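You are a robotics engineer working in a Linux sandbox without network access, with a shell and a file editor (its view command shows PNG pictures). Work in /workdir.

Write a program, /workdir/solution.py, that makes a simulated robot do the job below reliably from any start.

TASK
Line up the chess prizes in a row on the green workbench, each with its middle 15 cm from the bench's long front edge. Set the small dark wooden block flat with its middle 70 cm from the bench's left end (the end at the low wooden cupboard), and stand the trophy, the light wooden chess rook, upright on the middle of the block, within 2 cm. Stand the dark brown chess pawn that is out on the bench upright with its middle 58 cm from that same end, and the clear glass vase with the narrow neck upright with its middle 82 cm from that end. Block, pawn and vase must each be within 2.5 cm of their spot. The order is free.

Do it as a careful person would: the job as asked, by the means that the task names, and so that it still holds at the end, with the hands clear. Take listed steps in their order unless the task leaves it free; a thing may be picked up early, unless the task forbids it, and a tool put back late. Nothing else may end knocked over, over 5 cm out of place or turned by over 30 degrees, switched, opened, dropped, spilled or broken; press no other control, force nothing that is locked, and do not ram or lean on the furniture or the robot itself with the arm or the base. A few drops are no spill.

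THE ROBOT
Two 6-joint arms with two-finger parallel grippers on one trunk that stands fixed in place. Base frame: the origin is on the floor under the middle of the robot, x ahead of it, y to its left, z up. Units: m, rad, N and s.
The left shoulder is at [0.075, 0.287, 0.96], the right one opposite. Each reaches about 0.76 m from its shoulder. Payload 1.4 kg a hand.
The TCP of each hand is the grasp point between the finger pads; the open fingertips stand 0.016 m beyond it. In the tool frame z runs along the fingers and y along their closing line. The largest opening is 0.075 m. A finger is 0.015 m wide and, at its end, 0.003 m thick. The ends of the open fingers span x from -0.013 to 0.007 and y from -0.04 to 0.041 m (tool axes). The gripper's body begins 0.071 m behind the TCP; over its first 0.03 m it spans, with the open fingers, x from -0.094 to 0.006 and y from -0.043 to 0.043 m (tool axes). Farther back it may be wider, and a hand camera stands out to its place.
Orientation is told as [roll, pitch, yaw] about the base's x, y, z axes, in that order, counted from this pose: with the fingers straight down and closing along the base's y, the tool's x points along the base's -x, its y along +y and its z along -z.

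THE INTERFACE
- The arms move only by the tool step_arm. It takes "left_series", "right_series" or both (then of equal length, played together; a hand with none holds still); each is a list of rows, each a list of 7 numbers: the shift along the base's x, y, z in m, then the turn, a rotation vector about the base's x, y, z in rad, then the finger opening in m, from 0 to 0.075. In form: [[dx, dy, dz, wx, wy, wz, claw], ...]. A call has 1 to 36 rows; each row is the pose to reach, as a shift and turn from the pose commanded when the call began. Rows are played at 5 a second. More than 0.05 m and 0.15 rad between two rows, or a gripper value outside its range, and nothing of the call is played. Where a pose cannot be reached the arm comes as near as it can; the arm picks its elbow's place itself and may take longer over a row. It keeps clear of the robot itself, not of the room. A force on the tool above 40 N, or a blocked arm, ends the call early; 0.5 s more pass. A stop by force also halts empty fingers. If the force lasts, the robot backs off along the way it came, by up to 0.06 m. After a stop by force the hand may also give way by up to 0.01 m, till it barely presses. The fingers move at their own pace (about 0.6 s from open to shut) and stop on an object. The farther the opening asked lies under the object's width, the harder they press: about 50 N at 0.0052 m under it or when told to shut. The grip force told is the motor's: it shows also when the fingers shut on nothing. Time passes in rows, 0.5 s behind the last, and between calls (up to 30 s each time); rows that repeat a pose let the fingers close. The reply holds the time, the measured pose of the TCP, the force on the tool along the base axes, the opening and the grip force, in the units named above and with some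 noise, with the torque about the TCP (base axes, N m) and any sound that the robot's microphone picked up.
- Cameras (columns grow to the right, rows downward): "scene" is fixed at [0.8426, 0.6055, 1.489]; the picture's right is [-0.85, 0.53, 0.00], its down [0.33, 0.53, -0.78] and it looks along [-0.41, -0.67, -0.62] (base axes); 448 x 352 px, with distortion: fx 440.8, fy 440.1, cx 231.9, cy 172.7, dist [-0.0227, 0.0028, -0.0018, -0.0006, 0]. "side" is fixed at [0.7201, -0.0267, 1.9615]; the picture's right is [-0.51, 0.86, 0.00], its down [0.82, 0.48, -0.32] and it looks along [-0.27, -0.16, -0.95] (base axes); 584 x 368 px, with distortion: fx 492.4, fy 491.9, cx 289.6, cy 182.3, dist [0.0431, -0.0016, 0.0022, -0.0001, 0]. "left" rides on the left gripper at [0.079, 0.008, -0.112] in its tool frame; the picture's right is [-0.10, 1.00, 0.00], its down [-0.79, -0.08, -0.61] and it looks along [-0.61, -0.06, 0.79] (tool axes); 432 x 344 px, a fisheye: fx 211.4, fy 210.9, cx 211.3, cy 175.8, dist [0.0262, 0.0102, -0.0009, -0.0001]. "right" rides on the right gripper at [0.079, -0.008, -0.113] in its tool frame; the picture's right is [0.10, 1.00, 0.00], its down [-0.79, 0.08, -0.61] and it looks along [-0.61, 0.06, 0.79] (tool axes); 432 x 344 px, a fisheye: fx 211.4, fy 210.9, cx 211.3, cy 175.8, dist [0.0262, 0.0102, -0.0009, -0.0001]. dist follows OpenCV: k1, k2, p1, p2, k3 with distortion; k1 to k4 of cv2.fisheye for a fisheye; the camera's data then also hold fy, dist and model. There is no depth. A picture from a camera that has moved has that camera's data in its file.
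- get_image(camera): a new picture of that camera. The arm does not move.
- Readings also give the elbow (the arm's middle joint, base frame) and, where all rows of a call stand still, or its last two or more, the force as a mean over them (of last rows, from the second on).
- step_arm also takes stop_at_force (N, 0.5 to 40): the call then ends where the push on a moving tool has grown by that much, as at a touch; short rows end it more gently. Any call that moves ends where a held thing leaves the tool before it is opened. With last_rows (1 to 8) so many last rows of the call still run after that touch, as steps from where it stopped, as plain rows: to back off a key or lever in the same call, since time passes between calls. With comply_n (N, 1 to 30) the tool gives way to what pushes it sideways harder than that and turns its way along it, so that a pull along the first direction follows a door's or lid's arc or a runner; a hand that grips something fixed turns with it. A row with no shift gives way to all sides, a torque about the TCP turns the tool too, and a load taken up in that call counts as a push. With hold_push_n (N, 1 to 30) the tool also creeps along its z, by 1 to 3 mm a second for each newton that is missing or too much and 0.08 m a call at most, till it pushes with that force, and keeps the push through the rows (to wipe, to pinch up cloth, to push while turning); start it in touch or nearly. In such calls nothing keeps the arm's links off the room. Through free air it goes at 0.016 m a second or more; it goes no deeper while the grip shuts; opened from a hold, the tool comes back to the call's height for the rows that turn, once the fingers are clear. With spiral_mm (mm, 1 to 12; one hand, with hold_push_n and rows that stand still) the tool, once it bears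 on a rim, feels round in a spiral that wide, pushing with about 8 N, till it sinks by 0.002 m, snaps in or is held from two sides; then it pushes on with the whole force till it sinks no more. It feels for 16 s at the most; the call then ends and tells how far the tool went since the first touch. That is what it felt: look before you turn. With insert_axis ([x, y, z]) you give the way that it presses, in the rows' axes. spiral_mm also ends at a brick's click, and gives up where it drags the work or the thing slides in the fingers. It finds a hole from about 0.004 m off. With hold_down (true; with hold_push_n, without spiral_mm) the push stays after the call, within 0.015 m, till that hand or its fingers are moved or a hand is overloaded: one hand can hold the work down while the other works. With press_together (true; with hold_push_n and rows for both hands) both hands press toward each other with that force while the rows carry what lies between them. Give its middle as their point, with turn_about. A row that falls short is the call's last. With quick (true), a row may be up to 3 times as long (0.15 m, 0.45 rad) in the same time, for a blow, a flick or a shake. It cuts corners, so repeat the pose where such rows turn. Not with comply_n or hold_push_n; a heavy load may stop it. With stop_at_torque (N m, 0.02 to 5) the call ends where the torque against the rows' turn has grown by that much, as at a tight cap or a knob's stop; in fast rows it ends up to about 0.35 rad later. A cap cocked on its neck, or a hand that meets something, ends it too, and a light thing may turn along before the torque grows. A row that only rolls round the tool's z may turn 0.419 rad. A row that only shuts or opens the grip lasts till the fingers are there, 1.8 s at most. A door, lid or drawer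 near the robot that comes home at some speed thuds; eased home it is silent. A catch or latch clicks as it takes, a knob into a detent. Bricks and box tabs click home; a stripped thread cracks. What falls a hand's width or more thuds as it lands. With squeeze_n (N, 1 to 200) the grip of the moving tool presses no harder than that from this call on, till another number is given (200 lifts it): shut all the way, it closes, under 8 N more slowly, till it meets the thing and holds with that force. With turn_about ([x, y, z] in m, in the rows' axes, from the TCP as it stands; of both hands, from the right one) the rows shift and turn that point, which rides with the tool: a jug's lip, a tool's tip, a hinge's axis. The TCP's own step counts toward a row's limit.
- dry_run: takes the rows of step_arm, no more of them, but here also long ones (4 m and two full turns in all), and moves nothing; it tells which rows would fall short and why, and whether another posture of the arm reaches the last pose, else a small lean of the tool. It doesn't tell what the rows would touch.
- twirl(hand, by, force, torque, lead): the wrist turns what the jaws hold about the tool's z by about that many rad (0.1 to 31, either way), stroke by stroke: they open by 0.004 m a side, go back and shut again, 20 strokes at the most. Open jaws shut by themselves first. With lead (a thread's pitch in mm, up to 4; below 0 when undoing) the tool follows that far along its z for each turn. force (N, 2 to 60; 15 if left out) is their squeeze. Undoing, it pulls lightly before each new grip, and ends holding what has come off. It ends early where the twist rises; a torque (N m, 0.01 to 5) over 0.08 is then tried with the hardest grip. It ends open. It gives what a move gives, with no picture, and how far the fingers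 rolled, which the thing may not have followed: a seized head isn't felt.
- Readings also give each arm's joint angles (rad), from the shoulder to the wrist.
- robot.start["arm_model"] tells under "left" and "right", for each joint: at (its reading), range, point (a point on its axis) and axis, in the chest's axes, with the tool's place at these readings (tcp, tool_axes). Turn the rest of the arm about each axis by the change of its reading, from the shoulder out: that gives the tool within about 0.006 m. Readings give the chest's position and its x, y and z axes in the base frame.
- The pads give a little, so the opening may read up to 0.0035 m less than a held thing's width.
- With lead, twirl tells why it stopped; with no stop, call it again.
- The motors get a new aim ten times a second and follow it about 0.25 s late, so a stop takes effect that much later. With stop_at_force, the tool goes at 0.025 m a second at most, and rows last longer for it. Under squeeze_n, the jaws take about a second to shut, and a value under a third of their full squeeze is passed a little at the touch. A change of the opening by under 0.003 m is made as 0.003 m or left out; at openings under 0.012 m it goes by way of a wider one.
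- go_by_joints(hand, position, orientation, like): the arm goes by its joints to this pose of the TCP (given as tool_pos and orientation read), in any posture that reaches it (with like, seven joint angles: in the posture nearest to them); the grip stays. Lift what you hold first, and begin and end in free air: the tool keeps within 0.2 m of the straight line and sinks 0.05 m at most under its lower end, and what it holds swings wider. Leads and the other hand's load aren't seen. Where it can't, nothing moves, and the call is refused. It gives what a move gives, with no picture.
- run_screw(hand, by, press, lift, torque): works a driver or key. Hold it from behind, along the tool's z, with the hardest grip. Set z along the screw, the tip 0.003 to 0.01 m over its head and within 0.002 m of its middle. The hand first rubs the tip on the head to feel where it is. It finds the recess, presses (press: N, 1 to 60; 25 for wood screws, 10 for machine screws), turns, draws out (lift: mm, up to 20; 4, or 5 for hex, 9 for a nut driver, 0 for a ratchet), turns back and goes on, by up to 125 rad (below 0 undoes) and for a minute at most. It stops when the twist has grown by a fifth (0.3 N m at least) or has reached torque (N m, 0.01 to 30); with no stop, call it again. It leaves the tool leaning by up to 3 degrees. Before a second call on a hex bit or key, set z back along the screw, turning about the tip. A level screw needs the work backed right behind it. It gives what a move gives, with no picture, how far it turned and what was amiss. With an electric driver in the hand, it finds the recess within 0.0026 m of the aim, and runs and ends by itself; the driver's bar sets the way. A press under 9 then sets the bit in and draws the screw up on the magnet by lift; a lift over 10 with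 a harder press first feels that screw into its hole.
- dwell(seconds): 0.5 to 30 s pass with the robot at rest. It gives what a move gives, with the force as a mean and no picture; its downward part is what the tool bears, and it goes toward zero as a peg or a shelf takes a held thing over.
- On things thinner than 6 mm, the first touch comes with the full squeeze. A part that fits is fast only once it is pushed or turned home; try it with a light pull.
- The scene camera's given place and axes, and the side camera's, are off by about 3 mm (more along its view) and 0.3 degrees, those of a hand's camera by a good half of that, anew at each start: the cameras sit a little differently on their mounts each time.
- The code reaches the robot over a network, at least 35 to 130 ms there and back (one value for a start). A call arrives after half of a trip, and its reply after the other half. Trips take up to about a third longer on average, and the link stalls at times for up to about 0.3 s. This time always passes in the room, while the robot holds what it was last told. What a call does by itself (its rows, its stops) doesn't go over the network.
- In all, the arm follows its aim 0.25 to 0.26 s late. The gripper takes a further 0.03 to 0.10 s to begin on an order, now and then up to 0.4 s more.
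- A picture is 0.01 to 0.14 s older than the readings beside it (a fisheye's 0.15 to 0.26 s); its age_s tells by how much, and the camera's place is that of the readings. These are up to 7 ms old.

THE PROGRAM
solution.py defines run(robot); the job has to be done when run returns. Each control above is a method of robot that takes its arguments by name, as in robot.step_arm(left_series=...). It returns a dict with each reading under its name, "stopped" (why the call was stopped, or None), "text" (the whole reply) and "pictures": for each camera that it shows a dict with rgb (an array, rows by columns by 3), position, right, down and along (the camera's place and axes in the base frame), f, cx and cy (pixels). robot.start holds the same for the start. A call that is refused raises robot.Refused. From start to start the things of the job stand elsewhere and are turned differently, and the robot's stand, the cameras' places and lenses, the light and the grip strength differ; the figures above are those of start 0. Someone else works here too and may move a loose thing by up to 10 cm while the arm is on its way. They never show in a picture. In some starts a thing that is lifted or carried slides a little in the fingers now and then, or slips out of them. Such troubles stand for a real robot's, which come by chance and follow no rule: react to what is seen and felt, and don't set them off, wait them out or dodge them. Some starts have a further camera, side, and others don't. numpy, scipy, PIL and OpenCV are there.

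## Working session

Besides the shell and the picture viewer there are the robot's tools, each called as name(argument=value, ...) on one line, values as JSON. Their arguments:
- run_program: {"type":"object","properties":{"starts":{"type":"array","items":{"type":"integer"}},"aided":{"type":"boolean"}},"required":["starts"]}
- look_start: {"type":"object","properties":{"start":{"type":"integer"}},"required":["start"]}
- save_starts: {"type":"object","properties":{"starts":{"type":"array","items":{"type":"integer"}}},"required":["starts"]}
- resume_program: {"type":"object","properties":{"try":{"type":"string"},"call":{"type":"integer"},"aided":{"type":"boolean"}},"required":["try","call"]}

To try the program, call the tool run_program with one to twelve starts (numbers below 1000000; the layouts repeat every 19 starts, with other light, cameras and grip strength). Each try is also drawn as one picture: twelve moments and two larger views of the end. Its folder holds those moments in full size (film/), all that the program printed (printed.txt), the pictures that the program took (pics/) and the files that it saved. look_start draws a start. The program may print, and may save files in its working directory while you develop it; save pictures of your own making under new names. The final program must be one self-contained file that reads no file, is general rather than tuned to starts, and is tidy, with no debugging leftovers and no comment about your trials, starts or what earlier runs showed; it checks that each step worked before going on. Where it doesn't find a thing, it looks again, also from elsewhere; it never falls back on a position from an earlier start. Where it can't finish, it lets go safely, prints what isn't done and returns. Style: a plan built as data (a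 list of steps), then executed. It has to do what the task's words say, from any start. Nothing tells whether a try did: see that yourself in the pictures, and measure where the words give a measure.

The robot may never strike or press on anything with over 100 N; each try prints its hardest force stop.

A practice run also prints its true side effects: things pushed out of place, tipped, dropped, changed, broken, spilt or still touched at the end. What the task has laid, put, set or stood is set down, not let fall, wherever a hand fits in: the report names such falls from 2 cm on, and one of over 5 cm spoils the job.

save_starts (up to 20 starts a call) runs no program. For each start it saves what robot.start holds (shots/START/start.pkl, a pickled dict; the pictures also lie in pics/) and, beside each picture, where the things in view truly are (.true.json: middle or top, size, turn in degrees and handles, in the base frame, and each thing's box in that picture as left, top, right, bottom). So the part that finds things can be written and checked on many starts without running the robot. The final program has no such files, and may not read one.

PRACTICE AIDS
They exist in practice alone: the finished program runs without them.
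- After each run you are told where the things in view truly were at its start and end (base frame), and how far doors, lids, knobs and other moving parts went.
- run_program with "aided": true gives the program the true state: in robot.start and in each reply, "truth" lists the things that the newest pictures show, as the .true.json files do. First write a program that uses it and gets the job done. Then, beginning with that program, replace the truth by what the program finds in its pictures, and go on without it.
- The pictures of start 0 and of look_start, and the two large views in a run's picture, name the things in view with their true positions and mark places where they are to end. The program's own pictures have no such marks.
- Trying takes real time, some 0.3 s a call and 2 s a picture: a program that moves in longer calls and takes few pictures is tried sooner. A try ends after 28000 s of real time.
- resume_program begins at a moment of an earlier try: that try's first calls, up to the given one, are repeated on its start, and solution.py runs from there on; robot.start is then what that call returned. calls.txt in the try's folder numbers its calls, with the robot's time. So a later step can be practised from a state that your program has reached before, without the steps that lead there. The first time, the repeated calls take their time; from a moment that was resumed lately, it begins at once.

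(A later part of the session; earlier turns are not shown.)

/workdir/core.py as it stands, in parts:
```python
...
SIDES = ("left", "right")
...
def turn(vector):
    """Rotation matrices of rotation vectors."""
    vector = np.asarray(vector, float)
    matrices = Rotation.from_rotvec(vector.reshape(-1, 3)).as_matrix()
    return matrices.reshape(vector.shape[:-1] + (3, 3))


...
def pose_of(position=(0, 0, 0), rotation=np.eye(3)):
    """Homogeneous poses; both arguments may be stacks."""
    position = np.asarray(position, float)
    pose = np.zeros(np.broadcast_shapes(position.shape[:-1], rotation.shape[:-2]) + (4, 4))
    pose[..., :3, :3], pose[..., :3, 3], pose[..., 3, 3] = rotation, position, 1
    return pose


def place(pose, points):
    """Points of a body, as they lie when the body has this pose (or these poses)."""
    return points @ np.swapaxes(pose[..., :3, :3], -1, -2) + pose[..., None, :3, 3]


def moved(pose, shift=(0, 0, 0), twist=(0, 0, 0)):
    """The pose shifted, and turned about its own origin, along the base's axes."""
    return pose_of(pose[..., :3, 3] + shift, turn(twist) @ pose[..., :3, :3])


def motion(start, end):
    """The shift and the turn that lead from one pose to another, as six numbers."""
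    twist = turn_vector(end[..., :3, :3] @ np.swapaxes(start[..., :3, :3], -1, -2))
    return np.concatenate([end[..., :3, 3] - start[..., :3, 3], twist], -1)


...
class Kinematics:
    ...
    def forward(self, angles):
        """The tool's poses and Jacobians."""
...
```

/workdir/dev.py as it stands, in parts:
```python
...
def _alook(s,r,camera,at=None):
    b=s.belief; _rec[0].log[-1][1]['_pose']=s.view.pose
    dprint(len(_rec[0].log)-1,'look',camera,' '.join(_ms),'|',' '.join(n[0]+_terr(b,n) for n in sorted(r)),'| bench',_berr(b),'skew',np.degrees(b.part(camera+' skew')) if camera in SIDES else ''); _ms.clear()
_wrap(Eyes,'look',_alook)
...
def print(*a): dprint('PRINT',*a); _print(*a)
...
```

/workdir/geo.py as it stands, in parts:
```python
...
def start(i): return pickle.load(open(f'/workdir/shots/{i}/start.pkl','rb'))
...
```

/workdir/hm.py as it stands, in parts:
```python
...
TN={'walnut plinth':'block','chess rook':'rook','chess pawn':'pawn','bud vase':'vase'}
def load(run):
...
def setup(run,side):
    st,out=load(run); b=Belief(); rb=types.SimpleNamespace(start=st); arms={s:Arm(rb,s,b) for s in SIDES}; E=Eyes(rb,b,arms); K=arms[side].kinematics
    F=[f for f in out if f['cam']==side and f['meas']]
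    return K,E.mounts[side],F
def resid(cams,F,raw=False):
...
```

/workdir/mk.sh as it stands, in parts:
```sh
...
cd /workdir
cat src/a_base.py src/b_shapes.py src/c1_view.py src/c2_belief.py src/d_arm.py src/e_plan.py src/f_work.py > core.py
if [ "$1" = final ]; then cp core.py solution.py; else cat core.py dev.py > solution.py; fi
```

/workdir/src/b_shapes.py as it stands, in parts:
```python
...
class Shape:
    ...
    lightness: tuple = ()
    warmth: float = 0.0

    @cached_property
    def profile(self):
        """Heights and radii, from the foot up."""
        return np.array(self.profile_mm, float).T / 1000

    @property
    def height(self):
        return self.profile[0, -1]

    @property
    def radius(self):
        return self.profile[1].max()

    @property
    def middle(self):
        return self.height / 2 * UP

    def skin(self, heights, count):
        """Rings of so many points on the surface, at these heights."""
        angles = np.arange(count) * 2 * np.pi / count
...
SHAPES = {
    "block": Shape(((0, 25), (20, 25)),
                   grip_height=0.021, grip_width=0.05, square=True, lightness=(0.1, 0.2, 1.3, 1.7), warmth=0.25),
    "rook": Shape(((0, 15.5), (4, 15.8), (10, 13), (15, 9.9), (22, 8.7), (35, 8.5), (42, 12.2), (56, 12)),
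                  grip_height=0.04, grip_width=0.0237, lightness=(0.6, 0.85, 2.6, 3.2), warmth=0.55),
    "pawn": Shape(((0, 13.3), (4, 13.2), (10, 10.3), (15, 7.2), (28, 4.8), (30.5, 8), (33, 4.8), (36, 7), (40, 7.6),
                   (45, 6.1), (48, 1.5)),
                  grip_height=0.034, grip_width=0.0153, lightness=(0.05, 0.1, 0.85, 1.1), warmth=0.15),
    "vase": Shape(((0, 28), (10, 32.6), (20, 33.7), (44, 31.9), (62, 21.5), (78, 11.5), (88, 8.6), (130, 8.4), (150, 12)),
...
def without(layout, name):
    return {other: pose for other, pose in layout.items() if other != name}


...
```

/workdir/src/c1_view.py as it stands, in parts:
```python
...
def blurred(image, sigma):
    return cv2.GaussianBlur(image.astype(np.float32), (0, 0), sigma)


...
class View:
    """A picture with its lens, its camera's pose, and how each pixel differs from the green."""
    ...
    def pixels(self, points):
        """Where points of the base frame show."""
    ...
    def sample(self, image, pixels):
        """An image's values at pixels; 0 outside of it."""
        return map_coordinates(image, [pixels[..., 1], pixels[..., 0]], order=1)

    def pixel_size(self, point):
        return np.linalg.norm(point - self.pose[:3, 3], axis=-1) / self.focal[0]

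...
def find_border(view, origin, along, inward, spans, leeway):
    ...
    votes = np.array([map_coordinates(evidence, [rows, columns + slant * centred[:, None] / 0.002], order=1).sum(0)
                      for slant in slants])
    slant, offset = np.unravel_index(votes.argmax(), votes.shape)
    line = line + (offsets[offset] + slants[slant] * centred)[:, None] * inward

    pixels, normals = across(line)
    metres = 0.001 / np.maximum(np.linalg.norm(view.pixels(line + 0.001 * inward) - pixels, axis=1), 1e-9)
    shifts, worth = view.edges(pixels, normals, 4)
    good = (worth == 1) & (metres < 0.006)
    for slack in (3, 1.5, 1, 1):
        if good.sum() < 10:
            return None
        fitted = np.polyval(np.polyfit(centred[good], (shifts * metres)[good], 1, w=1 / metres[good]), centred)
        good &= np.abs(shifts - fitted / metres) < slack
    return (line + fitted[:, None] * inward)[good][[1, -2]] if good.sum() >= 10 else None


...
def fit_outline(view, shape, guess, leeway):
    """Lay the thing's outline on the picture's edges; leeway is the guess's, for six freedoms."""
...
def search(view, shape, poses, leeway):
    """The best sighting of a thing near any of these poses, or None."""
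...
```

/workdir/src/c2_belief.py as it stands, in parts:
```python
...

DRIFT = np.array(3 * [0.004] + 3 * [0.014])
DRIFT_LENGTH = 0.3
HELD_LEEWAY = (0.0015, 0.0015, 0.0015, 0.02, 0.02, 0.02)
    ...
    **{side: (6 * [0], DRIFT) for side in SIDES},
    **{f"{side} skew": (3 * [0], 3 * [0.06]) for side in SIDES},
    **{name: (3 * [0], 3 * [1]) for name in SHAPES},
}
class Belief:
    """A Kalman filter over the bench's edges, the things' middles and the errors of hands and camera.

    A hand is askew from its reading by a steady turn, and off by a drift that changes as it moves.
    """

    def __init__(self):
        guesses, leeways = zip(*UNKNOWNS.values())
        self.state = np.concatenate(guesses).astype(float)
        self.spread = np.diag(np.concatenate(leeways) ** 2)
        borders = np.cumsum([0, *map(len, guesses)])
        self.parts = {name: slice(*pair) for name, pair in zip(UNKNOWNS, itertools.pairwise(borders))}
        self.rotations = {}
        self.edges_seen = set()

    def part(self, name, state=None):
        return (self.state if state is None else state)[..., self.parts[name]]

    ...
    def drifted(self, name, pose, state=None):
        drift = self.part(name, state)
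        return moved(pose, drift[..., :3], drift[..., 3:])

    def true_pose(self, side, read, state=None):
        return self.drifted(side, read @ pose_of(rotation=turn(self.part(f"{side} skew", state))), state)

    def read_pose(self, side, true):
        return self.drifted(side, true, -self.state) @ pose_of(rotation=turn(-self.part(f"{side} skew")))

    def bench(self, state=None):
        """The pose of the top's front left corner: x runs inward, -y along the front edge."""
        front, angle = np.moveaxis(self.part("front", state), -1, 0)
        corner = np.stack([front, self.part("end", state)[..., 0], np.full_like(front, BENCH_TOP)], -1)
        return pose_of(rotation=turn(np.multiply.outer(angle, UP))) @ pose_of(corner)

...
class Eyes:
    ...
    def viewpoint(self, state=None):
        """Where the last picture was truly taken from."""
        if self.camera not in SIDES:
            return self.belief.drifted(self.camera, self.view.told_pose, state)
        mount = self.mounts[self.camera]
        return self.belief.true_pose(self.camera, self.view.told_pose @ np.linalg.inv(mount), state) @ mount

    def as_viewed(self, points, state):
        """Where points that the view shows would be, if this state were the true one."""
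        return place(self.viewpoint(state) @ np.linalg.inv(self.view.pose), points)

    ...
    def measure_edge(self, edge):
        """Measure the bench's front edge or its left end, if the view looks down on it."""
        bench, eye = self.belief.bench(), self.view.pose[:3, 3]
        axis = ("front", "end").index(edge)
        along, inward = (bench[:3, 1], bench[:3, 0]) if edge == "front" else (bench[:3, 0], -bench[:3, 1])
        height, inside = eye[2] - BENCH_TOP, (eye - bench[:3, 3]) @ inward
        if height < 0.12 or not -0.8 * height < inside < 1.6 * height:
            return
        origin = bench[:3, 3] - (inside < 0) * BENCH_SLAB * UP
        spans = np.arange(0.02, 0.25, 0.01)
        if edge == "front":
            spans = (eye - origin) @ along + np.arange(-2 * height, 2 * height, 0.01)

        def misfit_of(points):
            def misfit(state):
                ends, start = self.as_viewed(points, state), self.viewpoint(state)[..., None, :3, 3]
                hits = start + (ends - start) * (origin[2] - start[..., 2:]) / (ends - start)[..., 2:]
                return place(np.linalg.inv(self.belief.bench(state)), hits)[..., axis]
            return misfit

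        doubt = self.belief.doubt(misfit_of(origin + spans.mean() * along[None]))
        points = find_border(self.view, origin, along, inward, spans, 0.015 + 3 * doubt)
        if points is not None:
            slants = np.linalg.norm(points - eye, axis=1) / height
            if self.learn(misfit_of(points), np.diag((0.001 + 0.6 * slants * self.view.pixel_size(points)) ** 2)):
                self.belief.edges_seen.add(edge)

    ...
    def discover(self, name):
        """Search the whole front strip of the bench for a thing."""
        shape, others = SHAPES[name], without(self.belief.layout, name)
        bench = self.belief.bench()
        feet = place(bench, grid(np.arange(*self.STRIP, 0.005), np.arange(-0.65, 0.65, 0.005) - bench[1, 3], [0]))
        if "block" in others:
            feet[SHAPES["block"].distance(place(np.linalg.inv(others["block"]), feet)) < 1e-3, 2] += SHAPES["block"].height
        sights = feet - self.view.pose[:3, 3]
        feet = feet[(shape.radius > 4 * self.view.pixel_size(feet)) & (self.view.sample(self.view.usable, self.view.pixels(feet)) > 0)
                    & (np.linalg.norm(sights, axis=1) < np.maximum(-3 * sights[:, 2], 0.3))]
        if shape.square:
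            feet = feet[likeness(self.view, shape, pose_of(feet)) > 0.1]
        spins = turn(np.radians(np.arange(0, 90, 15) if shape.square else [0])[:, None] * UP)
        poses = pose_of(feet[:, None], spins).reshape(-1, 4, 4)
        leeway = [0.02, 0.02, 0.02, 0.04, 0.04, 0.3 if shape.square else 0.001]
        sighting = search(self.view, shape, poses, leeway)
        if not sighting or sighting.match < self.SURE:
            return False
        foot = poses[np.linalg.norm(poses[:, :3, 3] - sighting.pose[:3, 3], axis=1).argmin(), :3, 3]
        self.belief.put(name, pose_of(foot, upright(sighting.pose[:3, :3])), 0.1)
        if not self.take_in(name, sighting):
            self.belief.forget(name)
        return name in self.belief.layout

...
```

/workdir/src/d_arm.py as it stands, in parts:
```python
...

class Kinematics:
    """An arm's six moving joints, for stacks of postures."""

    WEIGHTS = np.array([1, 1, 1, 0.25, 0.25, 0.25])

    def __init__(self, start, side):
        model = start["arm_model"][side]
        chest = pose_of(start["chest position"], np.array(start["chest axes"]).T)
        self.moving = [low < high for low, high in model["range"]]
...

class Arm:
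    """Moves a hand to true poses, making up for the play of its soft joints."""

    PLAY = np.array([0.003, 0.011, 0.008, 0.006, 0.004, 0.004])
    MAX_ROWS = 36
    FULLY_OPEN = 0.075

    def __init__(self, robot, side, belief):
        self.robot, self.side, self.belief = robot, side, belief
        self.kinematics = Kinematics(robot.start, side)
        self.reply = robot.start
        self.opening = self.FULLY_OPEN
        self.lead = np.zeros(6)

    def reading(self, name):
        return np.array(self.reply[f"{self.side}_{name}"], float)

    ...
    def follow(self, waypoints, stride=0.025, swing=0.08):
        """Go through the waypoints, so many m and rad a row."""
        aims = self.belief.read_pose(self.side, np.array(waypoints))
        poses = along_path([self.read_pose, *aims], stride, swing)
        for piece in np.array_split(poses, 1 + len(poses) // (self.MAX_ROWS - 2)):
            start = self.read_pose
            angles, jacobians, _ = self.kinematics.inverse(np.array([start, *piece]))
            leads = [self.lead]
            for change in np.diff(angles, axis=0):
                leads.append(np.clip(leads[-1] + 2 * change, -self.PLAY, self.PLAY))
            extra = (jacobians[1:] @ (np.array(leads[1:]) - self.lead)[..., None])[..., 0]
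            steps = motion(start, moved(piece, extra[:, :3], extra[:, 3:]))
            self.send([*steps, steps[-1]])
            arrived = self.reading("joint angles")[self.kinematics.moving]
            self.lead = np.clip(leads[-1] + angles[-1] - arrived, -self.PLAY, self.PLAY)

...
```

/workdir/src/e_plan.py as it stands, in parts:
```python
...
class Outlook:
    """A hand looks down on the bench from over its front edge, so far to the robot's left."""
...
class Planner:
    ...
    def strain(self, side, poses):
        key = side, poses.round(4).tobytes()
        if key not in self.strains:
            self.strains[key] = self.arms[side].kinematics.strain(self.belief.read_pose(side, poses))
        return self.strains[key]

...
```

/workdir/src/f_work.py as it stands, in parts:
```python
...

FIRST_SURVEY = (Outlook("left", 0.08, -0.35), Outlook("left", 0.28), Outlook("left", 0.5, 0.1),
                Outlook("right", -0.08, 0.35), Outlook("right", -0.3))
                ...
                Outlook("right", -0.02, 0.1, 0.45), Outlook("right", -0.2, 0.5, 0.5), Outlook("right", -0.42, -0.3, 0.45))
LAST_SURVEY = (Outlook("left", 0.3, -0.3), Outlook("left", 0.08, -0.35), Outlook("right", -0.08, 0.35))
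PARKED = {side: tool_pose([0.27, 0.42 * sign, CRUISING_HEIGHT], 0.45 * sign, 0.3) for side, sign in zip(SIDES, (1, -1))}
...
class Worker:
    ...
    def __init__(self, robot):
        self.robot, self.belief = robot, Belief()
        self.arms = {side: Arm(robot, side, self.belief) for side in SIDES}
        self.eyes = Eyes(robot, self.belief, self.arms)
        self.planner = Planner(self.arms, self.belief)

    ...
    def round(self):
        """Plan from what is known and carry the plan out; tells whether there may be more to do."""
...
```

```bash
cd /workdir; cat > hm4.py <<'E'
from hm import *
B={}; S=[];O=[]
for run in sorted(glob.glob('runs/008_start*'))[:8]:
    for side in SIDES:
        K,M,F=setup(run,side)
        told=np.array([f['told'] for f in F]); tool=told@np.linalg.inv(M); q=np.array([f['q'] for f in F])[:,K.moving]
        T0,J=K.forward(q); J0=K.forward(K.rest[None])[1][0,:3]
        fn=lambda x:moved(K.forward(q+x[:6])[0]@np.linalg.inv(T0)@tool,x[6:9]-J0@x[:6])@M
        pr=np.array([.015]*3+[.04]*3+[.006]*3); s=least_squares(lambda z:np.r_[resid(fn(z*pr),F),z],np.zeros(len(pr)),loss='soft_l1',f_scale=2,max_nfev=12); x=s.x*pr
        S.append(x[6:]*1000); O.append(np.degrees(x[:6]))
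        for T,f in zip(fn(x),F):
            for m in f['meas']:
                if m[0]=='thing':
                    t=place(np.linalg.inv(T),f['truth'][m[1]][None])[0]; r=np.linalg.norm(t)
                    B.setdefault((m[1],'near' if r<.2 else 'mid' if r<.3 else 'far'),[]).append((np.linalg.norm(m[2])/r-1)*100)
                else:
                    P=place(T,m[1]); e=T[:3,3]; h=e+(P-e)*((m[2]-e[2])/(P-e)[:,2])[:,None]
                    k=(e[0]-f['edge'])/(e[2]-.8)
                    B.setdefault((m[0],str(np.round(k*4)/4+0.) if m[0]=='front' else ''),[]).extend(1000*((h[:,0]-f['edge']) if m[0]=='front' else (f['end']-h[:,1])))
print('shift',np.mean(S,0),np.std(S,0),'off',np.mean(O,0),np.std(O,0))
for k in sorted(B): print(k,len(B[k]),np.round(np.median(B[k]),1),np.round(np.std(B[k]),1))
# colours
C={}
for run in sorted(glob.glob('runs/00[78]_start*')):
    L=pickle.load(open(run+'/log.pkl','rb')); th={}
    for n,(tag,r) in enumerate(L[:200]):
        for t in r.get('truth') or []: th[TN.get(t['name'],t['name'])]=t
        if '_pose' in r and '_grip' not in r and (n<30 or n%3==0):
            (c,p),=r['pictures'].items(); v=View(p); v.pose=r['_pose']; red,green,blue=np.moveaxis(blurred(p['rgb'],.7),-1,0); bm=(v.redness<.42)&(green>15)
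            for name in ('block','rook','pawn'):
                t=th.get(name); sh=SHAPES[name]
                if not t or sh.radius<4*v.pixel_size(np.array(t['centre'])): continue
                T=pose_of([*t['centre'][:2],t['foot_top_z'][0]],turn([0,0,np.radians(t['yaw'])])); s=fit_outline(v,sh,T,[.003]*3+[.02]*3)
                if s.match<.7: continue
                px=v.pixels(place(s.pose,sh.core)); C.setdefault(name,[]).append([np.mean(v.sample(i,px)) for i in (v.lightness,v.warmth,v.redness,(red-blue)/(red+blue+4))]+[np.median((blue/(green+1))[bm])])
np.set_printoptions(precision=2)
for k,a in C.items(): print(k,len(a),'light warm red rb bench-b/g'); print(np.percentile(a,[0,2,10,50,90,98,100],axis=0).T)
E
OMP_NUM_THREADS=1 python hm4.py
```

```text
shift [ 2.9 -0.5  0.6] [3.7 6.  2.5] off [ 0.1  0.6  0.5 -0.3 -0.   0.3] [0.4 0.4 0.6 2.2 1.4 1.8]
('block', 'far') 144 3.2 1.0
('block', 'mid') 123 3.0 1.2
('block', 'near') 66 2.7 1.5
('end', '') 36 3.5 3.4
('front', '-0.25') 154 -2.7 1.9
('front', '-0.5') 70 -3.0 1.1
('front', '-0.75') 14 -2.9 0.8
('front', '0.0') 80 -2.6 1.3
('front', '0.25') 74 -3.2 1.3
('front', '0.5') 8 -2.5 1.3
('pawn', 'far') 83 1.3 0.8
('pawn', 'mid') 30 -0.1 0.6
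('pawn', 'near') 41 -0.1 0.7
('rook', 'far') 79 -0.7 2.1
('rook', 'mid') 71 -0.1 3.2
('rook', 'near') 79 -0.4 1.5
('vase', 'far') 33 -2.9 1.7
('vase', 'mid') 33 -1.7 2.2
('vase', 'near') 32 -0.6 3.2
block 204 light warm red rb bench-b/g
[[0.38 0.59 0.76 0.92 1.07 1.17 1.26]
 [0.19 0.24 0.34 0.62 0.75 0.84 0.92]
 [0.59 0.92 1.08 1.31 1.41 1.48 1.52]
 [0.1  0.12 0.17 0.3  0.36 0.4  0.43]
 [0.67 0.67 0.68 0.72 0.76 0.78 0.79]]
pawn 145 light warm red rb bench-b/g
[[ 0.29  0.33  0.4   0.54  0.73  0.79  0.81]
 [-0.02  0.06  0.17  0.42  0.62  0.67  0.72]
 [ 0.78  0.85  0.9   1.13  1.31  1.37  1.39]
 [-0.02  0.03  0.09  0.23  0.3   0.32  0.34]
 [ 0.68  0.68  0.7   0.72  0.75  0.78  0.79]]
rook 147 light warm red rb bench-b/g
[[0.92 0.95 0.97 1.46 1.79 1.91 1.99]
 [0.32 0.34 0.34 0.62 0.69 0.78 0.84]
 [1.01 1.02 1.03 1.24 1.3  1.37 1.4 ]
 [0.19 0.19 0.2  0.33 0.36 0.39 0.42]
 [0.67 0.67 0.68 0.72 0.75 0.78 0.79]]
```

```bash
cd /workdir; python - <<'E'
def sub(p,a,b):
    s=open(p).read(); assert a in s,(p,a); open(p,'w').write(s.replace(a,b))
def between(p,a,b,new):
    s=open(p).read(); i=s.index(a); j=s.index(b,i); open(p,'w').write(s[:i]+new+s[j:]); return s[i:j]
sub('src/b_shapes.py',"((0, 25), (20, 25))","((0, 24.3), (20, 24.3))")
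sub('src/b_shapes.py',"warmth=0.25","warmth=0.2"); sub('src/b_shapes.py',"warmth=0.55","warmth=0.3"); sub('src/b_shapes.py',"warmth=0.15","warmth=0.08")
between('src/d_arm.py',"class Kinematics","class Arm:",'')
open('src/b2_kin.py','w').write('''# --------------------------------------------------------------------- the arms' joints

class Kinematics:
    """An arm's six moving joints, for stacks of postures."""

    WEIGHTS = np.array([1, 1, 1, 0.25, 0.25, 0.25])

    def __init__(self, start, side):
        model = start["arm_model"][side]
        chest = pose_of(start["chest position"], np.array(start["chest axes"]).T)
        self.moving = [low < high for low, high in model["range"]]
        self.rest = np.array(model["at"])[self.moving]
        self.low, self.high = np.array(model["range"])[self.moving].T
        self.points = place(chest, np.array(model["point"])[self.moving])
        self.axes = np.array(model["axis"])[self.moving] @ chest[:3, :3].T
        tool_axes = Rotation.from_matrix(np.array(model["tool_axes"]).T).as_matrix()
        self.tool = chest @ pose_of(model["tcp"], tool_axes)
        self.rest_jacobian = self.forward(self.rest)[1]

    def forward(self, angles):
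        """The tool's poses and Jacobians."""
        link = pose_of(np.zeros(angles.shape[:-1] + (3,)))
        points, axes = [], []
        for point, axis, change in zip(self.points, self.axes, (angles - self.rest).T):
            points.append(link[..., :3, :3] @ point + link[..., :3, 3])
            axes.append(link[..., :3, :3] @ axis)
            rotation = turn(np.multiply.outer(change, axis))
            link = link @ pose_of(point - rotation @ point, rotation)
        tool = link @ self.tool
        axes = np.stack(axes, -1)
        levers = tool[..., :3, 3:] - np.stack(points, -1)
        return tool, np.concatenate([np.cross(axes, levers, axis=-2), axes], -2)

    def inverse(self, poses, offsets=0):
        """Joint readings for the poses, if the joints are off by so much; also Jacobians, and which are reached."""
        angles = np.tile(self.rest, (len(poses), 1))
        jacobians = np.zeros((len(poses), 6, 6))
        busy = np.arange(len(poses))
        for _ in range(25):
            tool, jacobians[busy] = self.forward(angles[busy] + offsets)
            miss = motion(tool, poses[busy]) * self.WEIGHTS
            unsolved = np.linalg.norm(miss, axis=1) > 1e-4
            busy, miss = busy[unsolved], miss[unsolved]
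            if not len(busy):
                break
            slope = jacobians[busy] * self.WEIGHTS[:, None]
            back = np.swapaxes(slope, 1, 2)
            step = (back @ np.linalg.solve(slope @ back + 1e-4 * np.eye(6), miss[..., None]))[..., 0]
            step /= np.maximum(1, np.abs(step).max(1, keepdims=True) / 0.4)
            angles[busy] = np.clip(angles[busy] + step, self.low, self.high)
        return angles, jacobians, ~np.isin(np.arange(len(poses)), busy)

    def strain(self, angles, jacobians, reached):
        """0 for an easy posture, 1 near a joint's limit or full stretch, infinite beyond."""
        room = np.minimum(angles - self.low, self.high - angles).min(1)
        agility = np.linalg.svd(jacobians * self.WEIGHTS[:, None], compute_uv=False)[:, -1]
        strain = np.maximum(np.interp(room, [0.08, 0.35], [1, 0]), np.interp(agility, [0.035, 0.07], [1, 0]))
        return np.where(reached, strain, np.inf)

    def bearing(self, position):
        """The direction in which the arm stretches toward a position."""
        away = np.asarray(position)[..., :2] - self.points[0, :2]
        return np.arctan2(away[..., 1], away[..., 0])


''')
p='src/c2_belief.py'
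sub(p,"DRIFT = np.array(3 * [0.004] + 3 * [0.014])\nDRIFT_LENGTH = 0.3","DRIFT = np.array(3 * [0.002] + 3 * [0.005])\nDRIFT_LENGTH = 0.2")
sub(p,'''    **{f"{side} skew": (3 * [0], 3 * [0.06]) for side in SIDES},
''','''    **{f"{side} joints": (6 * [0], 3 * [0.013] + 3 * [0.045]) for side in SIDES},
    **{f"{side} base": (3 * [0], 3 * [0.005]) for side in SIDES},
''')
sub(p,"A hand is askew from its reading by a steady turn, and off by a drift that changes as it moves.","A hand is off its reading by steady errors of its arm's joints and base, and by a drift as it moves.")
sub(p,'''    def __init__(self):
        guesses''','''    def __init__(self, start):
        self.kinematics = {side: Kinematics(start, side) for side in SIDES}
        guesses''')
between(p,"    def true_pose(","    def bench(",'''    def base_shift(self, side, state=None):
        """How far the whole arm is off; it makes up for what the joints' errors do to the TCP at rest."""
        made_up = self.part(f"{side} joints", state) @ self.kinematics[side].rest_jacobian[:3].T
        return self.part(f"{side} base", state) - made_up

    def hand_error(self, side, angles, state=None):
        """The rigid motion from where these joint readings put the hand to where it is."""
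        forward = self.kinematics[side].forward
        true = moved(forward(angles + self.part(f"{side} joints", state))[0], self.base_shift(side, state))
        return self.drifted(side, true, state) @ np.linalg.inv(forward(angles)[0])

    def postures(self, side, poses):
        """The joint readings that bring a hand truly to these poses, their Jacobians, and which are reached."""
        poses = moved(self.drifted(side, poses, -self.state), -self.base_shift(side))
        return self.kinematics[side].inverse(poses, self.part(f"{side} joints"))

    def read_poses(self, side, poses):
        return np.linalg.inv(self.hand_error(side, self.postures(side, poses)[0])) @ poses

''')
between(p,"        mount = self.mounts[self.camera]\n","\n    def as_viewed",'''        return self.belief.hand_error(self.camera, self.arms[self.camera].angles, state) @ self.view.told_pose
''')
sub(p,"not -0.8 * height < inside < 1.6 * height","not -0.8 * height < inside < 2.5 * height")
sub('src/c1_view.py',"(metres < 0.006)","(metres < 0.012)")
sub(p,'''        sights = feet - self.view.pose[:3, 3]
''','''        for other, pose in without(others, "block").items():
            feet = feet[np.linalg.norm(feet - pose[:3, 3], axis=1) > SHAPES[other].radius]
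        sights = feet - self.view.pose[:3, 3]
''')
p='src/d_arm.py'
sub(p,"Kinematics(robot.start, side)","belief.kinematics[side]")
sub(p,'''    @property
    def pose(self):
        return self.belief.true_pose(self.side, self.read_pose)''','''    @property
    def angles(self):
        return self.reading("joint angles")[self.kinematics.moving]

    @property
    def pose(self):
        return self.belief.hand_error(self.side, self.angles) @ self.read_pose''')
sub(p,"self.belief.read_pose(self.side, np","self.belief.read_poses(self.side, np")
sub(p,'''            arrived = self.reading("joint angles")[self.kinematics.moving]
            self.lead = np.clip(leads[-1] + angles[-1] - arrived,''','''            self.lead = np.clip(leads[-1] + angles[-1] - self.angles,''')
sub('src/e_plan.py',"kinematics.strain(self.belief.read_pose(side, poses))","kinematics.strain(*self.belief.postures(side, poses))")
sub('src/f_work.py',"robot, Belief()","robot, Belief(robot.start)")
sub('src/f_work.py','''Outlook("left", 0.28), Outlook("left", 0.5, 0.1),''','''Outlook("left", 0.28), Outlook("left", 0.45, 0.1), Outlook("left", 0.6, 0.3),''')
sub('src/f_work.py','''LAST_SURVEY = (Outlook("left", 0.3, -0.3),''','''LAST_SURVEY = (Outlook("left", 0.42, 0.1), Outlook("left", 0.3, -0.3),''')
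sub('mk.sh',"src/b_shapes.py","src/b_shapes.py src/b2_kin.py")
sub('dev.py',"""'skew',np.degrees(b.part(camera+' skew')) if""","""np.degrees(b.part(camera+' joints')) if""")
sub('ov.py',"Belief()","Belief(st)"); sub('hm.py',"Belief()","Belief(st)")
E
./mk.sh; for r in 6 8 9; do OMP_NUM_THREADS=1 python replay.py runs/008_start$r 15 | cut -c1-190; done
```

```text
3 survey 1 look scene b*:0.95 r*:0.48 p*:0.99 v*:0.84 | b[8 4 0] p[5 3 0] v[7 3 0] | bench [  3. -47.]  2.91s
5 survey 2 look left p:0.98 b:1.00 r*:0.89 | b[ 5 12  0] p[ 4 10  0] r[ 5 11  0] | bench [  1. -47.] [ 0.1 -0.4 -0.4 -4.3 -2.2  0.7] 0.26s
7 survey 3 look left p:0.99 r:0.86 | p[ 5 11  0] r[ 7 12  0] | bench [3. 4.] [-0.1 -0.6 -0.4 -4.3 -2.   0.4] 0.15s
9 survey 4 look left p:1.00 | p[ 6 12  0] | bench [3. 6.] [-0.4 -0.6 -0.4 -4.6 -2.   0.1] 0.11s
12 survey 5 look right r:0.88 b:0.97 v:0.85 p:0.99 | b[ 5 11  0] p[ 5 10  0] r[5 9 0] v[ 4 11  0] | bench [2. 5.] [-0.4  0.5  0.1  0.2 -0.2  3. ] 0.22s
14 survey 6 look right b:1.00 v:0.51 r:0.86 p:0.94 | b[3 3 0] p[3 5 0] r[3 5 0] v[3 4 0] | bench [-1.  0.] [-0.6  0.3  0.2  1.7 -0.9  3.2] 0.24s
3 survey 1 look scene b*:0.97 r*:0.96 p*:0.56 v*:0.83 | b[-1  4  0] p[0 6 0] r[0 4 0] v[-1  3  0] | bench [-2. -2.]  1.88s
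5 survey 2 look left r:0.99 p:0.95 b:0.99 | b[-3 -3  0] p[ 2 -3  0] r[-1 -4  0] | bench [-4. -2.] [-0.2  0.2  0.1  1.8  2.1  0.1] 0.18s
7 survey 3 look left p:1.00 r:1.00 b:1.00 | b[-5 -6  0] p[-2 -5  0] r[-3 -5  0] | bench [-7. -6.] [-0.3  0.2  0.2  2.3  0.9  0.4] 0.16s
9 survey 4 look left p:0.99 | p[-3 -5  0] | bench [-8. -2.] [-0.1  0.1  0.2  2.6  1.1  0.7] 0.11s
12 survey 5 look right r:1.00 b:1.00 v:0.84 p:0.97 | b[-3 -5  0] p[-1 -5  0] r[-2 -6  0] v[-5 -1  0] | bench [-6. -2.] [-0.   0.   0.2  2.4  1.2  0.5] 0.21s
14 survey 6 look right v:0.46 b:0.99 r:1.00 | b[-5 -5  0] r[-3 -6  0] v[-7 -2  0] | bench [-7. -2.] [ 0.2 -0.1  0.2  2.6  1.2  0.8] 0.20s
3 survey 1 look scene b*:0.98 r*:1.00 p*:0.96 v*:0.88 | b[ 2 -8  0] p[-2 -6  0] r[ 1 -6  0] v[ 2 -6  0] | bench [-2.  3.]  2.52s
5 survey 2 look left p:0.99 b:0.99 | b[-3 -9  0] p[-4 -6  0] | bench [-7.  3.] [ 0.1  0.1  0.2  2.   0.6 -1.4] 0.16s
7 survey 3 look left p:0.99 r:1.00 b:0.76 | b[-3 -9  0] p[-6 -7  0] r[-4 -5  0] | bench [ -7. -12.] [-0.   0.1  0.2  2.1  0.3 -1.2] 0.17s
9 survey 4 look left p:0.98 | p[-6 -6  0] | bench [-7. -8.] [ 0.1  0.1  0.2  2.2  0.4 -1. ] 0.10s
12 survey 5 look right r:1.00 b:1.00 v:0.51 p:0.85 | b[-3 -5  0] p[-7 -6  0] r[-5 -5  0] v[ 1 -6  0] | bench [-8. -8.] [-0.1 -0.1 -0.1 -1.  -1.5  1.6] 0.24s
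14 survey 6 look right b:0.99 v:0.63 r:1.00 | b[-3 -4  0] r[-5 -5  0] v[-1 -4  0] | bench [-8. -7.] [-0.  -0.  -0.1 -1.4 -1.5  1.7] 0.21s
```

```bash
cd /workdir; cat > res.py <<'E'
# short look at a batch of runs
import sys,glob,re,pickle,numpy as np
TN={'walnut plinth':'block','chess rook':'rook','chess pawn':'pawn','bud vase':'vase'}
for d in sorted(glob.glob('runs/%s_start*'%sys.argv[1]),key=lambda d:int(d.split('start')[1])):
    t=open(d+'/dbg.txt').read().split('\n'); th={}
    for _,r in pickle.load(open(d+'/log.pkl','rb')):
        for x in r.get('truth') or []: th[TN.get(x['name'],x['name'])]=x
    e=''
    if th:
        s=th['workbench front strip']['top']; c={k:np.array(th[k]['centre']) for k in TN.values()}
        g={'block':[s[0]+.03,s[1]+.2,.81],'pawn':[s[0]+.03,s[1]+.32,.824],'vase':[s[0]+.03,s[1]+.08,.875],'rook':c['block']+[0,0,.038]}
        e=' '.join('%s(%d,%d)%s'%(k[0],*((c[k]-g[k])[:2]*1000).round(),'!Z' if abs((c[k]-g[k])[2])>.003 else '') for k in c)
    low=[float(m.group(1)) for l in t for m in [re.search(r' z (1\d|3\d) true dz (-?\d+)',l) and re.search(r'true dz (-?\d+)',l)] if m]
    print(d[5:],e,'lowest carry',min(low,default=None),t[-2][:9],'|',re.sub(r' y\S+','',([l for l in t if l.startswith('PLAN')]+[''])[0][5:]))
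    for l in t:
        if re.match('PRINT (?!Done)|Traceback|.*Error',l): print('    ',l[:150])
E
```

```text
(no output)
```

run_program(starts=[6,10,11,12,13,14,15,16,17,18], aided=true)

```text
start 6: the program ran to its end; ended at 235 s after 199 calls; force stops 0; side effects: none; picture: runs/009_start6/film.png
truly, at the start (base frame, m): walnut plinth middle [0.449, -0.26, 0.81], turned 147.0 degrees; workbench front strip top [0.475, -0.15, 0.8], turned -90.0 degrees; chess rook middle [0.364, 0.042, 0.828], turned -75.0 degrees; walnut plinth top top [0.449, -0.26, 0.819], turned 135.0 degrees; chess pawn middle [0.438, 0.206, 0.824], turned 60.0 degrees; bud vase middle [0.545, -0.271, 0.875], turned -67.0 degrees
truly, at the end (base frame, m): walnut plinth middle [0.501, 0.048, 0.81], turned -135.0 degrees; workbench front strip top [0.475, -0.15, 0.8], turned -90.0 degrees; chess rook middle [0.503, 0.046, 0.848], turned -60.0 degrees; walnut plinth top top [0.501, 0.048, 0.819], turned -147.0 degrees; chess pawn middle [0.503, 0.169, 0.824], turned 60.0 degrees; bud vase middle [0.503, -0.07, 0.875], turned -37.0 degrees
truly, parts that move: blue motor shaft turns from 0 (shut) to 360 (open) degrees: 0 at the start, 0 to 0 on the way, 0 at the end; right turn button turns from 0 (shut) to 90 (open) degrees: -0 at the start, -0 to -0 on the way, -0 at the end; left turn button turns from 0 (shut) to 90 (open) degrees: 0 at the start, 0 to 0 on the way, 0 at the end
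Looking and planning anew: the pawn is not where it was
Done: block, rook, pawn and vase stand in their places.

start 10: the program ran to its end; ended at 246 s after 201 calls; force stops 0; side effects: none; picture: runs/009_start10/film.png
truly, at the start (base frame, m): walnut plinth middle [0.385, -0.249, 0.81], turned 41.0 degrees; workbench front strip top [0.475, -0.2, 0.8], turned -90.0 degrees; chess rook middle [0.413, -0.024, 0.828], turned -77.0 degrees; walnut plinth top top [0.385, -0.249, 0.819], turned 29.0 degrees; chess pawn middle [0.496, 0.324, 0.824], turned 177.0 degrees; bud vase middle [0.571, -0.148, 0.875], turned -129.0 degrees; big cardboard offcut middle [0.695, 0.119, 0.802], turned -88.0 degrees
truly, at the end (base frame, m): walnut plinth middle [0.508, 0.002, 0.81], turned 45.0 degrees; workbench front strip top [0.475, -0.2, 0.8], turned -90.0 degrees; chess rook middle [0.509, 0.004, 0.848], turned -92.0 degrees; walnut plinth top top [0.508, 0.002, 0.819], turned 33.0 degrees; chess pawn middle [0.503, 0.116, 0.824], turned 147.0 degrees; bud vase middle [0.505, -0.119, 0.875], turned -129.0 degrees
truly, parts that move: right turn button turns from 0 (shut) to 90 (open) degrees: -0 at the start, -0 to -0 on the way, -0 at the end; blue motor shaft turns from 0 (shut) to 360 (open) degrees: 0 at the start, 0 to 0 on the way, 0 at the end; left turn button turns from 0 (shut) to 90 (open) degrees: 0 at the start, 0 to 0 on the way, 0 at the end; left outlet switch turns from -12 (shut) to 12 (open) degrees: -12 at the start, -12 to -12 on the way, -12 at the end
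Done: block, rook, pawn and vase stand in their places.

start 11: the program ran to its end; ended at 223 s after 193 calls; force stops 0; side effects: none; picture: runs/009_start11/film.png
truly, at the start (base frame, m): walnut plinth middle [0.498, -0.201, 0.81], turned 66.0 degrees; workbench front strip top [0.475, -0.25, 0.8], turned -90.0 degrees; chess rook middle [0.413, -0.087, 0.828], turned -8.0 degrees; walnut plinth top top [0.498, -0.201, 0.819], turned 54.0 degrees; chess pawn middle [0.468, 0.278, 0.824], turned 144.0 degrees; bud vase middle [0.486, -0.347, 0.875], turned 171.0 degrees; big cardboard offcut middle [0.695, 0.069, 0.802], turned -88.0 degrees
truly, at the end (base frame, m): walnut plinth middle [0.503, -0.051, 0.81], turned 135.0 degrees; workbench front strip top [0.475, -0.25, 0.8], turned -90.0 degrees; chess rook middle [0.505, -0.049, 0.848], turned -8.0 degrees; walnut plinth top top [0.503, -0.051, 0.819], turned 123.0 degrees; chess pawn middle [0.502, 0.071, 0.824], turned 114.0 degrees; bud vase middle [0.505, -0.168, 0.875], turned -177.0 degrees
truly, parts that move: left turn button turns from 0 (shut) to 90 (open) degrees: 0 at the start, 0 to 0 on the way, 0 at the end; right turn button turns from 0 (shut) to 90 (open) degrees: -0 at the start, -0 to -0 on the way, -0 at the end; left outlet switch turns from -12 (shut) to 12 (open) degrees: -12 at the start, -12 to -12 on the way, -12 at the end; blue motor shaft turns from 0 (shut) to 360 (open) degrees: 0 at the start, 0 to 0 on the way, 0 at the end
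Done: block, rook, pawn and vase stand in their places.

start 12: the program ran to its end; ended at 486 s after 390 calls; force stops 2, the hardest at 42 N; side effects: card offcut was pushed out of place; picture: runs/009_start12/film.png
truly, at the start (base frame, m): walnut plinth middle [0.373, -0.313, 0.81], turned 84.0 degrees; workbench front strip top [0.475, -0.25, 0.8], turned -90.0 degrees; chess rook middle [0.402, -0.169, 0.828], turned 89.0 degrees; walnut plinth top top [0.373, -0.313, 0.819], turned 72.0 degrees; chess pawn middle [0.422, 0.28, 0.824], turned -41.0 degrees; bud vase middle [0.518, -0.235, 0.875], turned 81.0 degrees; big cardboard offcut middle [0.695, 0.069, 0.802], turned -88.0 degrees
truly, at the end (base frame, m): walnut plinth middle [0.5, -0.036, 0.81], turned 121.0 degrees; workbench front strip top [0.475, -0.25, 0.8], turned -90.0 degrees; chess rook middle [0.499, -0.034, 0.848], turned 107.0 degrees; walnut plinth top top [0.5, -0.036, 0.819], turned 109.0 degrees; chess pawn middle [0.503, 0.082, 0.824], turned -63.0 degrees; bud vase middle [0.505, -0.158, 0.875], turned 81.0 degrees
truly, parts that move: right turn button turns from 0 (shut) to 90 (open) degrees: -0 at the start, -0 to -0 on the way, -0 at the end; left turn button turns from 0 (shut) to 90 (open) degrees: 0 at the start, 0 to 0 on the way, 0 at the end; left outlet switch turns from -12 (shut) to 12 (open) degrees: -12 at the start, -12 to -12 on the way, -12 at the end; blue motor shaft turns from 0 (shut) to 360 (open) degrees: 0 at the start, 0 to 0 on the way, 0 at the end
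Looking and planning anew: the block is not where it was
Looking and planning anew: the block is not to be seen between the fingers
Looking and planning anew: the left arm stopped in row 1 (left hand): the force on the tool passed its limit at 42 N (the readings are from after the stop); the commanded pose is now the measured one
Looking and planning anew: the left arm stopped in row 1 (left hand): the force on the tool passed its limit at 40 N (the readings are from after the stop); the commanded pose is now the measured one
Looking and planning anew: the left hand does not get to its place
Looking and planning anew: the block is not where it was
Looking and planning anew: the block is not where it was
Looking and planning anew: the right arm stopped in row 5 (right hand): the held thing left the tool; the commanded pose is now the measured one
Looking and planning anew: the fingers did not close on the pawn as they should
Done: block, rook, pawn and vase stand in their places.

start 13: the program ran to its end; ended at 243 s after 213 calls; force stops 0; side effects: none; picture: runs/009_start13/film.png
truly, at the start (base frame, m): walnut plinth middle [0.378, -0.17, 0.81], turned -79.0 degrees; workbench front strip top [0.475, -0.2, 0.8], turned -90.0 degrees; chess rook middle [0.429, 0.042, 0.828], turned 143.0 degrees; walnut plinth top top [0.378, -0.17, 0.819], turned -91.0 degrees; chess pawn middle [0.484, 0.325, 0.824], turned -32.0 degrees; bud vase middle [0.572, -0.143, 0.875], turned 24.0 degrees; big cardboard offcut middle [0.695, 0.119, 0.802], turned -88.0 degrees
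truly, at the end (base frame, m): walnut plinth middle [0.501, -0.001, 0.81], turned -89.0 degrees; workbench front strip top [0.475, -0.2, 0.8], turned -90.0 degrees; chess rook middle [0.501, -0.002, 0.848], turned 147.0 degrees; walnut plinth top top [0.501, -0.001, 0.819], turned -101.0 degrees; chess pawn middle [0.503, 0.117, 0.824], turned -47.0 degrees; bud vase middle [0.507, -0.119, 0.875], turned 24.0 degrees
truly, parts that move: right turn button turns from 0 (shut) to 90 (open) degrees: -0 at the start, -0 to -0 on the way, -0 at the end; left turn button turns from 0 (shut) to 90 (open) degrees: 0 at the start, 0 to 0 on the way, 0 at the end; left outlet switch turns from -12 (shut) to 12 (open) degrees: -12 at the start, -12 to -12 on the way, -12 at the end
Looking and planning anew: the rook is not where it was
Done: block, rook, pawn and vase stand in their places.

start 14: the program ran to its end; ended at 234 s after 194 calls; force stops 0; side effects: none; picture: runs/009_start14/film.png
truly, at the start (base frame, m): walnut plinth middle [0.442, -0.241, 0.81], turned 64.0 degrees; workbench front strip top [0.475, -0.2, 0.8], turned -90.0 degrees; chess rook middle [0.414, -0.09, 0.828], turned 91.0 degrees; walnut plinth top top [0.442, -0.241, 0.819], turned 52.0 degrees; chess pawn middle [0.43, 0.154, 0.824], turned 47.0 degrees; bud vase middle [0.434, -0.35, 0.875], turned 117.0 degrees; big cardboard offcut middle [0.695, 0.119, 0.802], turned -88.0 degrees
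truly, at the end (base frame, m): walnut plinth middle [0.504, -0.006, 0.81], turned 105.0 degrees; workbench front strip top [0.475, -0.2, 0.8], turned -90.0 degrees; chess rook middle [0.505, -0.007, 0.848], turned 91.0 degrees; walnut plinth top top [0.504, -0.006, 0.819], turned 93.0 degrees; chess pawn middle [0.503, 0.115, 0.824], turned 37.0 degrees; bud vase middle [0.507, -0.124, 0.875], turned 147.0 degrees
truly, parts that move: right turn button turns from 0 (shut) to 90 (open) degrees: -0 at the start, -0 to -0 on the way, -0 at the end; left turn button turns from 0 (shut) to 90 (open) degrees: 0 at the start, 0 to 0 on the way, 0 at the end
Looking and planning anew: the pawn is not where it was
Done: block, rook, pawn and vase stand in their places.

start 15: the program ran to its end; ended at 236 s after 194 calls; force stops 0; side effects: none; picture: runs/009_start15/film.png
truly, at the start (base frame, m): walnut plinth middle [0.328, -0.259, 0.81], turned -46.0 degrees; workbench front strip top [0.425, -0.25, 0.8], turned -90.0 degrees; chess rook middle [0.382, -0.182, 0.828], turned 170.0 degrees; walnut plinth top top [0.328, -0.259, 0.819], turned -58.0 degrees; chess pawn middle [0.359, 0.066, 0.824], turned 86.0 degrees; bud vase middle [0.502, -0.393, 0.875], turned -105.0 degrees; big cardboard offcut middle [0.645, 0.069, 0.802], turned -88.0 degrees; black cross connector middle [0.678, -0.412, 0.81], turned -74.0 degrees
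truly, at the end (base frame, m): walnut plinth middle [0.453, -0.05, 0.81], turned -61.0 degrees; workbench front strip top [0.425, -0.25, 0.8], turned -90.0 degrees; chess rook middle [0.453, -0.05, 0.848], turned -175.0 degrees; walnut plinth top top [0.453, -0.05, 0.819], turned -73.0 degrees; chess pawn middle [0.453, 0.072, 0.824], turned 101.0 degrees; bud vase middle [0.456, -0.17, 0.875], turned -75.0 degrees; motor lead middle [0.628, 0.522, 0.811]
truly, parts that move: right turn button turns from 0 (shut) to 90 (open) degrees: -0 at the start, -0 to -0 on the way, -0 at the end; blue motor shaft turns from 0 (shut) to 360 (open) degrees: 0 at the start, 0 to 0 on the way, 0 at the end; left turn button turns from 0 (shut) to 90 (open) degrees: 0 at the start, 0 to 0 on the way, 0 at the end
Done: block, rook, pawn and vase stand in their places.

start 16: the program ran to its end; ended at 237 s after 202 calls; force stops 0; side effects: none; picture: runs/009_start16/film.png
truly, at the start (base frame, m): walnut plinth middle [0.471, -0.256, 0.81], turned 77.0 degrees; workbench front strip top [0.475, -0.2, 0.8], turned -90.0 degrees; chess rook middle [0.498, -0.123, 0.828], turned 77.0 degrees; walnut plinth top top [0.471, -0.256, 0.819], turned 65.0 degrees; chess pawn middle [0.506, 0.334, 0.824], turned -98.0 degrees; bud vase middle [0.579, -0.255, 0.875], turned 177.0 degrees
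truly, at the end (base frame, m): walnut plinth middle [0.503, 0.002, 0.81], turned 121.0 degrees; workbench front strip top [0.475, -0.2, 0.8], turned -90.0 degrees; chess rook middle [0.504, 0.004, 0.848], turned 92.0 degrees; walnut plinth top top [0.503, 0.002, 0.819], turned 109.0 degrees; chess pawn middle [0.501, 0.122, 0.824], turned -114.0 degrees; bud vase middle [0.506, -0.114, 0.875], turned -168.0 degrees
truly, parts that move: right turn button turns from 0 (shut) to 90 (open) degrees: -0 at the start, -0 to -0 on the way, -0 at the end; blue motor shaft turns from 0 (shut) to 360 (open) degrees: 0 at the start, 0 to 0 on the way, 0 at the end; left outlet switch turns from -12 (shut) to 12 (open) degrees: -12 at the start, -12 to -12 on the way, -12 at the end; left turn button turns from 0 (shut) to 90 (open) degrees: 0 at the start, 0 to 0 on the way, 0 at the end
Looking and planning anew: the block is not where it was
Done: block, rook, pawn and vase stand in their places.

start 17: the program ran to its end; ended at 207 s after 181 calls; force stops 0; side effects: none; picture: runs/009_start17/film.png
truly, at the start (base frame, m): walnut plinth middle [0.546, -0.178, 0.81], turned -133.0 degrees; workbench front strip top [0.475, -0.2, 0.8], turned -90.0 degrees; chess rook middle [0.439, -0.017, 0.828], turned -166.0 degrees; walnut plinth top top [0.546, -0.178, 0.819], turned -145.0 degrees; chess pawn middle [0.367, 0.213, 0.824], turned 91.0 degrees; bud vase middle [0.435, -0.331, 0.875], turned -84.0 degrees; big cardboard offcut middle [0.695, 0.119, 0.802], turned -88.0 degrees
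truly, at the end (base frame, m): walnut plinth middle [0.501, 0.002, 0.81], turned -75.0 degrees; workbench front strip top [0.475, -0.2, 0.8], turned -90.0 degrees; chess rook middle [0.504, 0.0, 0.848], turned -151.0 degrees; walnut plinth top top [0.501, 0.002, 0.819], turned -87.0 degrees; chess pawn middle [0.499, 0.118, 0.824], turned 75.0 degrees; bud vase middle [0.507, -0.122, 0.875], turned -69.0 degrees
truly, parts that move: blue motor shaft turns from 0 (shut) to 360 (open) degrees: 0 at the start, 0 to 0 on the way, 0 at the end; right turn button turns from 0 (shut) to 90 (open) degrees: -0 at the start, -0 to -0 on the way, -0 at the end; left turn button turns from 0 (shut) to 90 (open) degrees: 0 at the start, 0 to 0 on the way, 0 at the end
Done: block, rook, pawn and vase stand in their places.

start 18: the program ran to its end; ended at 232 s after 183 calls; force stops 0; side effects: none; picture: runs/009_start18/film.png
truly, at the start (base frame, m): walnut plinth middle [0.417, -0.123, 0.81], turned -33.0 degrees; workbench front strip top [0.475, -0.2, 0.8], turned -90.0 degrees; chess rook middle [0.39, 0.069, 0.828], turned -36.0 degrees; walnut plinth top top [0.417, -0.123, 0.819], turned -45.0 degrees; chess pawn middle [0.522, 0.318, 0.824], turned 107.0 degrees; bud vase middle [0.538, -0.337, 0.875], turned 29.0 degrees; big cardboard offcut middle [0.695, 0.119, 0.802], turned -88.0 degrees
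truly, at the end (base frame, m): walnut plinth middle [0.501, -0.005, 0.81], turned -60.0 degrees; workbench front strip top [0.475, -0.2, 0.8], turned -90.0 degrees; chess rook middle [0.502, -0.005, 0.848], turned -51.0 degrees; walnut plinth top top [0.501, -0.005, 0.819], turned -72.0 degrees; chess pawn middle [0.501, 0.118, 0.824], turned 76.0 degrees; bud vase middle [0.505, -0.119, 0.875], turned 44.0 degrees
truly, parts that move: right turn button turns from 0 (shut) to 90 (open) degrees: -0 at the start, -0 to -0 on the way, -0 at the end; left turn button turns from 0 (shut) to 90 (open) degrees: 0 at the start, 0 to 0 on the way, 0 at the end; left outlet switch turns from -12 (shut) to 12 (open) degrees: -12 at the start, -12 to -12 on the way, -12 at the end
Done: block, rook, pawn and vase stand in their places.
```

```bash
cd /workdir; python res.py 009
```

```text
009_start6 b(-4,-2) r(2,-2) p(-2,-1) v(-2,0) lowest carry 8.0 cpu 27.82 | block r L35 c2.5 | rook l L35 c5.7 | pawn l L20 c0.4 | vase r L30 c1.3
     PRINT Looking and planning anew: the pawn is not where it was
009_start10 b(3,2) r(1,2) p(-2,-4) v(0,1) lowest carry 9.0 cpu 21.32 | block r L30 c3.3 | rook r L30 c5.3 | pawn l L20 c0.8 | vase r L35 c1.2
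009_start11 b(-2,-1) r(2,2) p(-3,1) v(0,2) lowest carry 7.0 cpu 21.16 | pawn l L20 c0.8 | block r L25 c1.3 | rook r L30 c5.3 | vase r L25 c0.9
009_start12 b(-5,14) r(-1,2) p(-2,12) v(0,12) lowest carry 8.0 cpu 64.76 | block l L45 c2.9 | rook r L25 c5.4 | pawn l L25 c1.1 | vase r L25 c0.6
     PRINT Looking and planning anew: the block is not where it was
     PRINT Looking and planning anew: the block is not to be seen between the fingers
     PRINT Looking and planning anew: the left arm stopped in row 1 (left hand): the force on the tool passed its limit at 42 N (the readings are from afte
     PRINT Looking and planning anew: the left arm stopped in row 1 (left hand): the force on the tool passed its limit at 40 N (the readings are from afte
     PRINT Looking and planning anew: the left hand does not get to its place
     PRINT Looking and planning anew: the block is not where it was
     PRINT Looking and planning anew: the block is not where it was
     PRINT Looking and planning anew: the right arm stopped in row 5 (right hand): the held thing left the tool; the commanded pose is now the measured one
     PRINT Looking and planning anew: the fingers did not close on the pawn as they should
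009_start13 b(-4,-1) r(0,-1) p(-2,-3) v(2,1) lowest carry 8.0 cpu 24.10 | block r L30 c2.6 | rook l L30 c5.4 | pawn l L15 c0.7 | vase r L35 c1.2
     PRINT Looking and planning anew: the rook is not where it was
009_start14 b(-1,-6) r(1,-1) p(-2,-5) v(2,-4) lowest carry 6.0 cpu 29.14 | pawn l L15 c0.3 | block r L30 c2.9 | rook r L30 c5.5 | vase r L25 c1.1
     PRINT Looking and planning anew: the pawn is not where it was
009_start15 b(-2,0) r(0,0) p(-2,2) v(1,0) lowest carry 10.0 cpu 23.58 | block r L15 c2.4 | rook r L15 c4.9 | pawn l L15 c0.3 | vase r L20 c0.8
009_start16 b(-2,2) r(1,2) p(-4,2) v(1,6) lowest carry 4.0 cpu 23.77 | block r L30 c1.9 | rook r L30 c5.7 | pawn l L20 c0.8 | vase r L30 c1.4
     PRINT Looking and planning anew: the block is not where it was
009_start17 b(-4,2) r(3,-2) p(-6,-2) v(2,-2) lowest carry 10.0 cpu 20.27 | block r L30 c4.4 | rook r L30 c5.8 | pawn l L15 c0.5 | vase r L25 c1.1
009_start18 b(-4,-5) r(1,0) p(-4,-2) v(0,1) lowest carry 9.0 cpu 23.38 | block r L30 c1.4 | vase r L30 c1.3 | rook l L30 c5.6 | pawn l L15 c0.7
```

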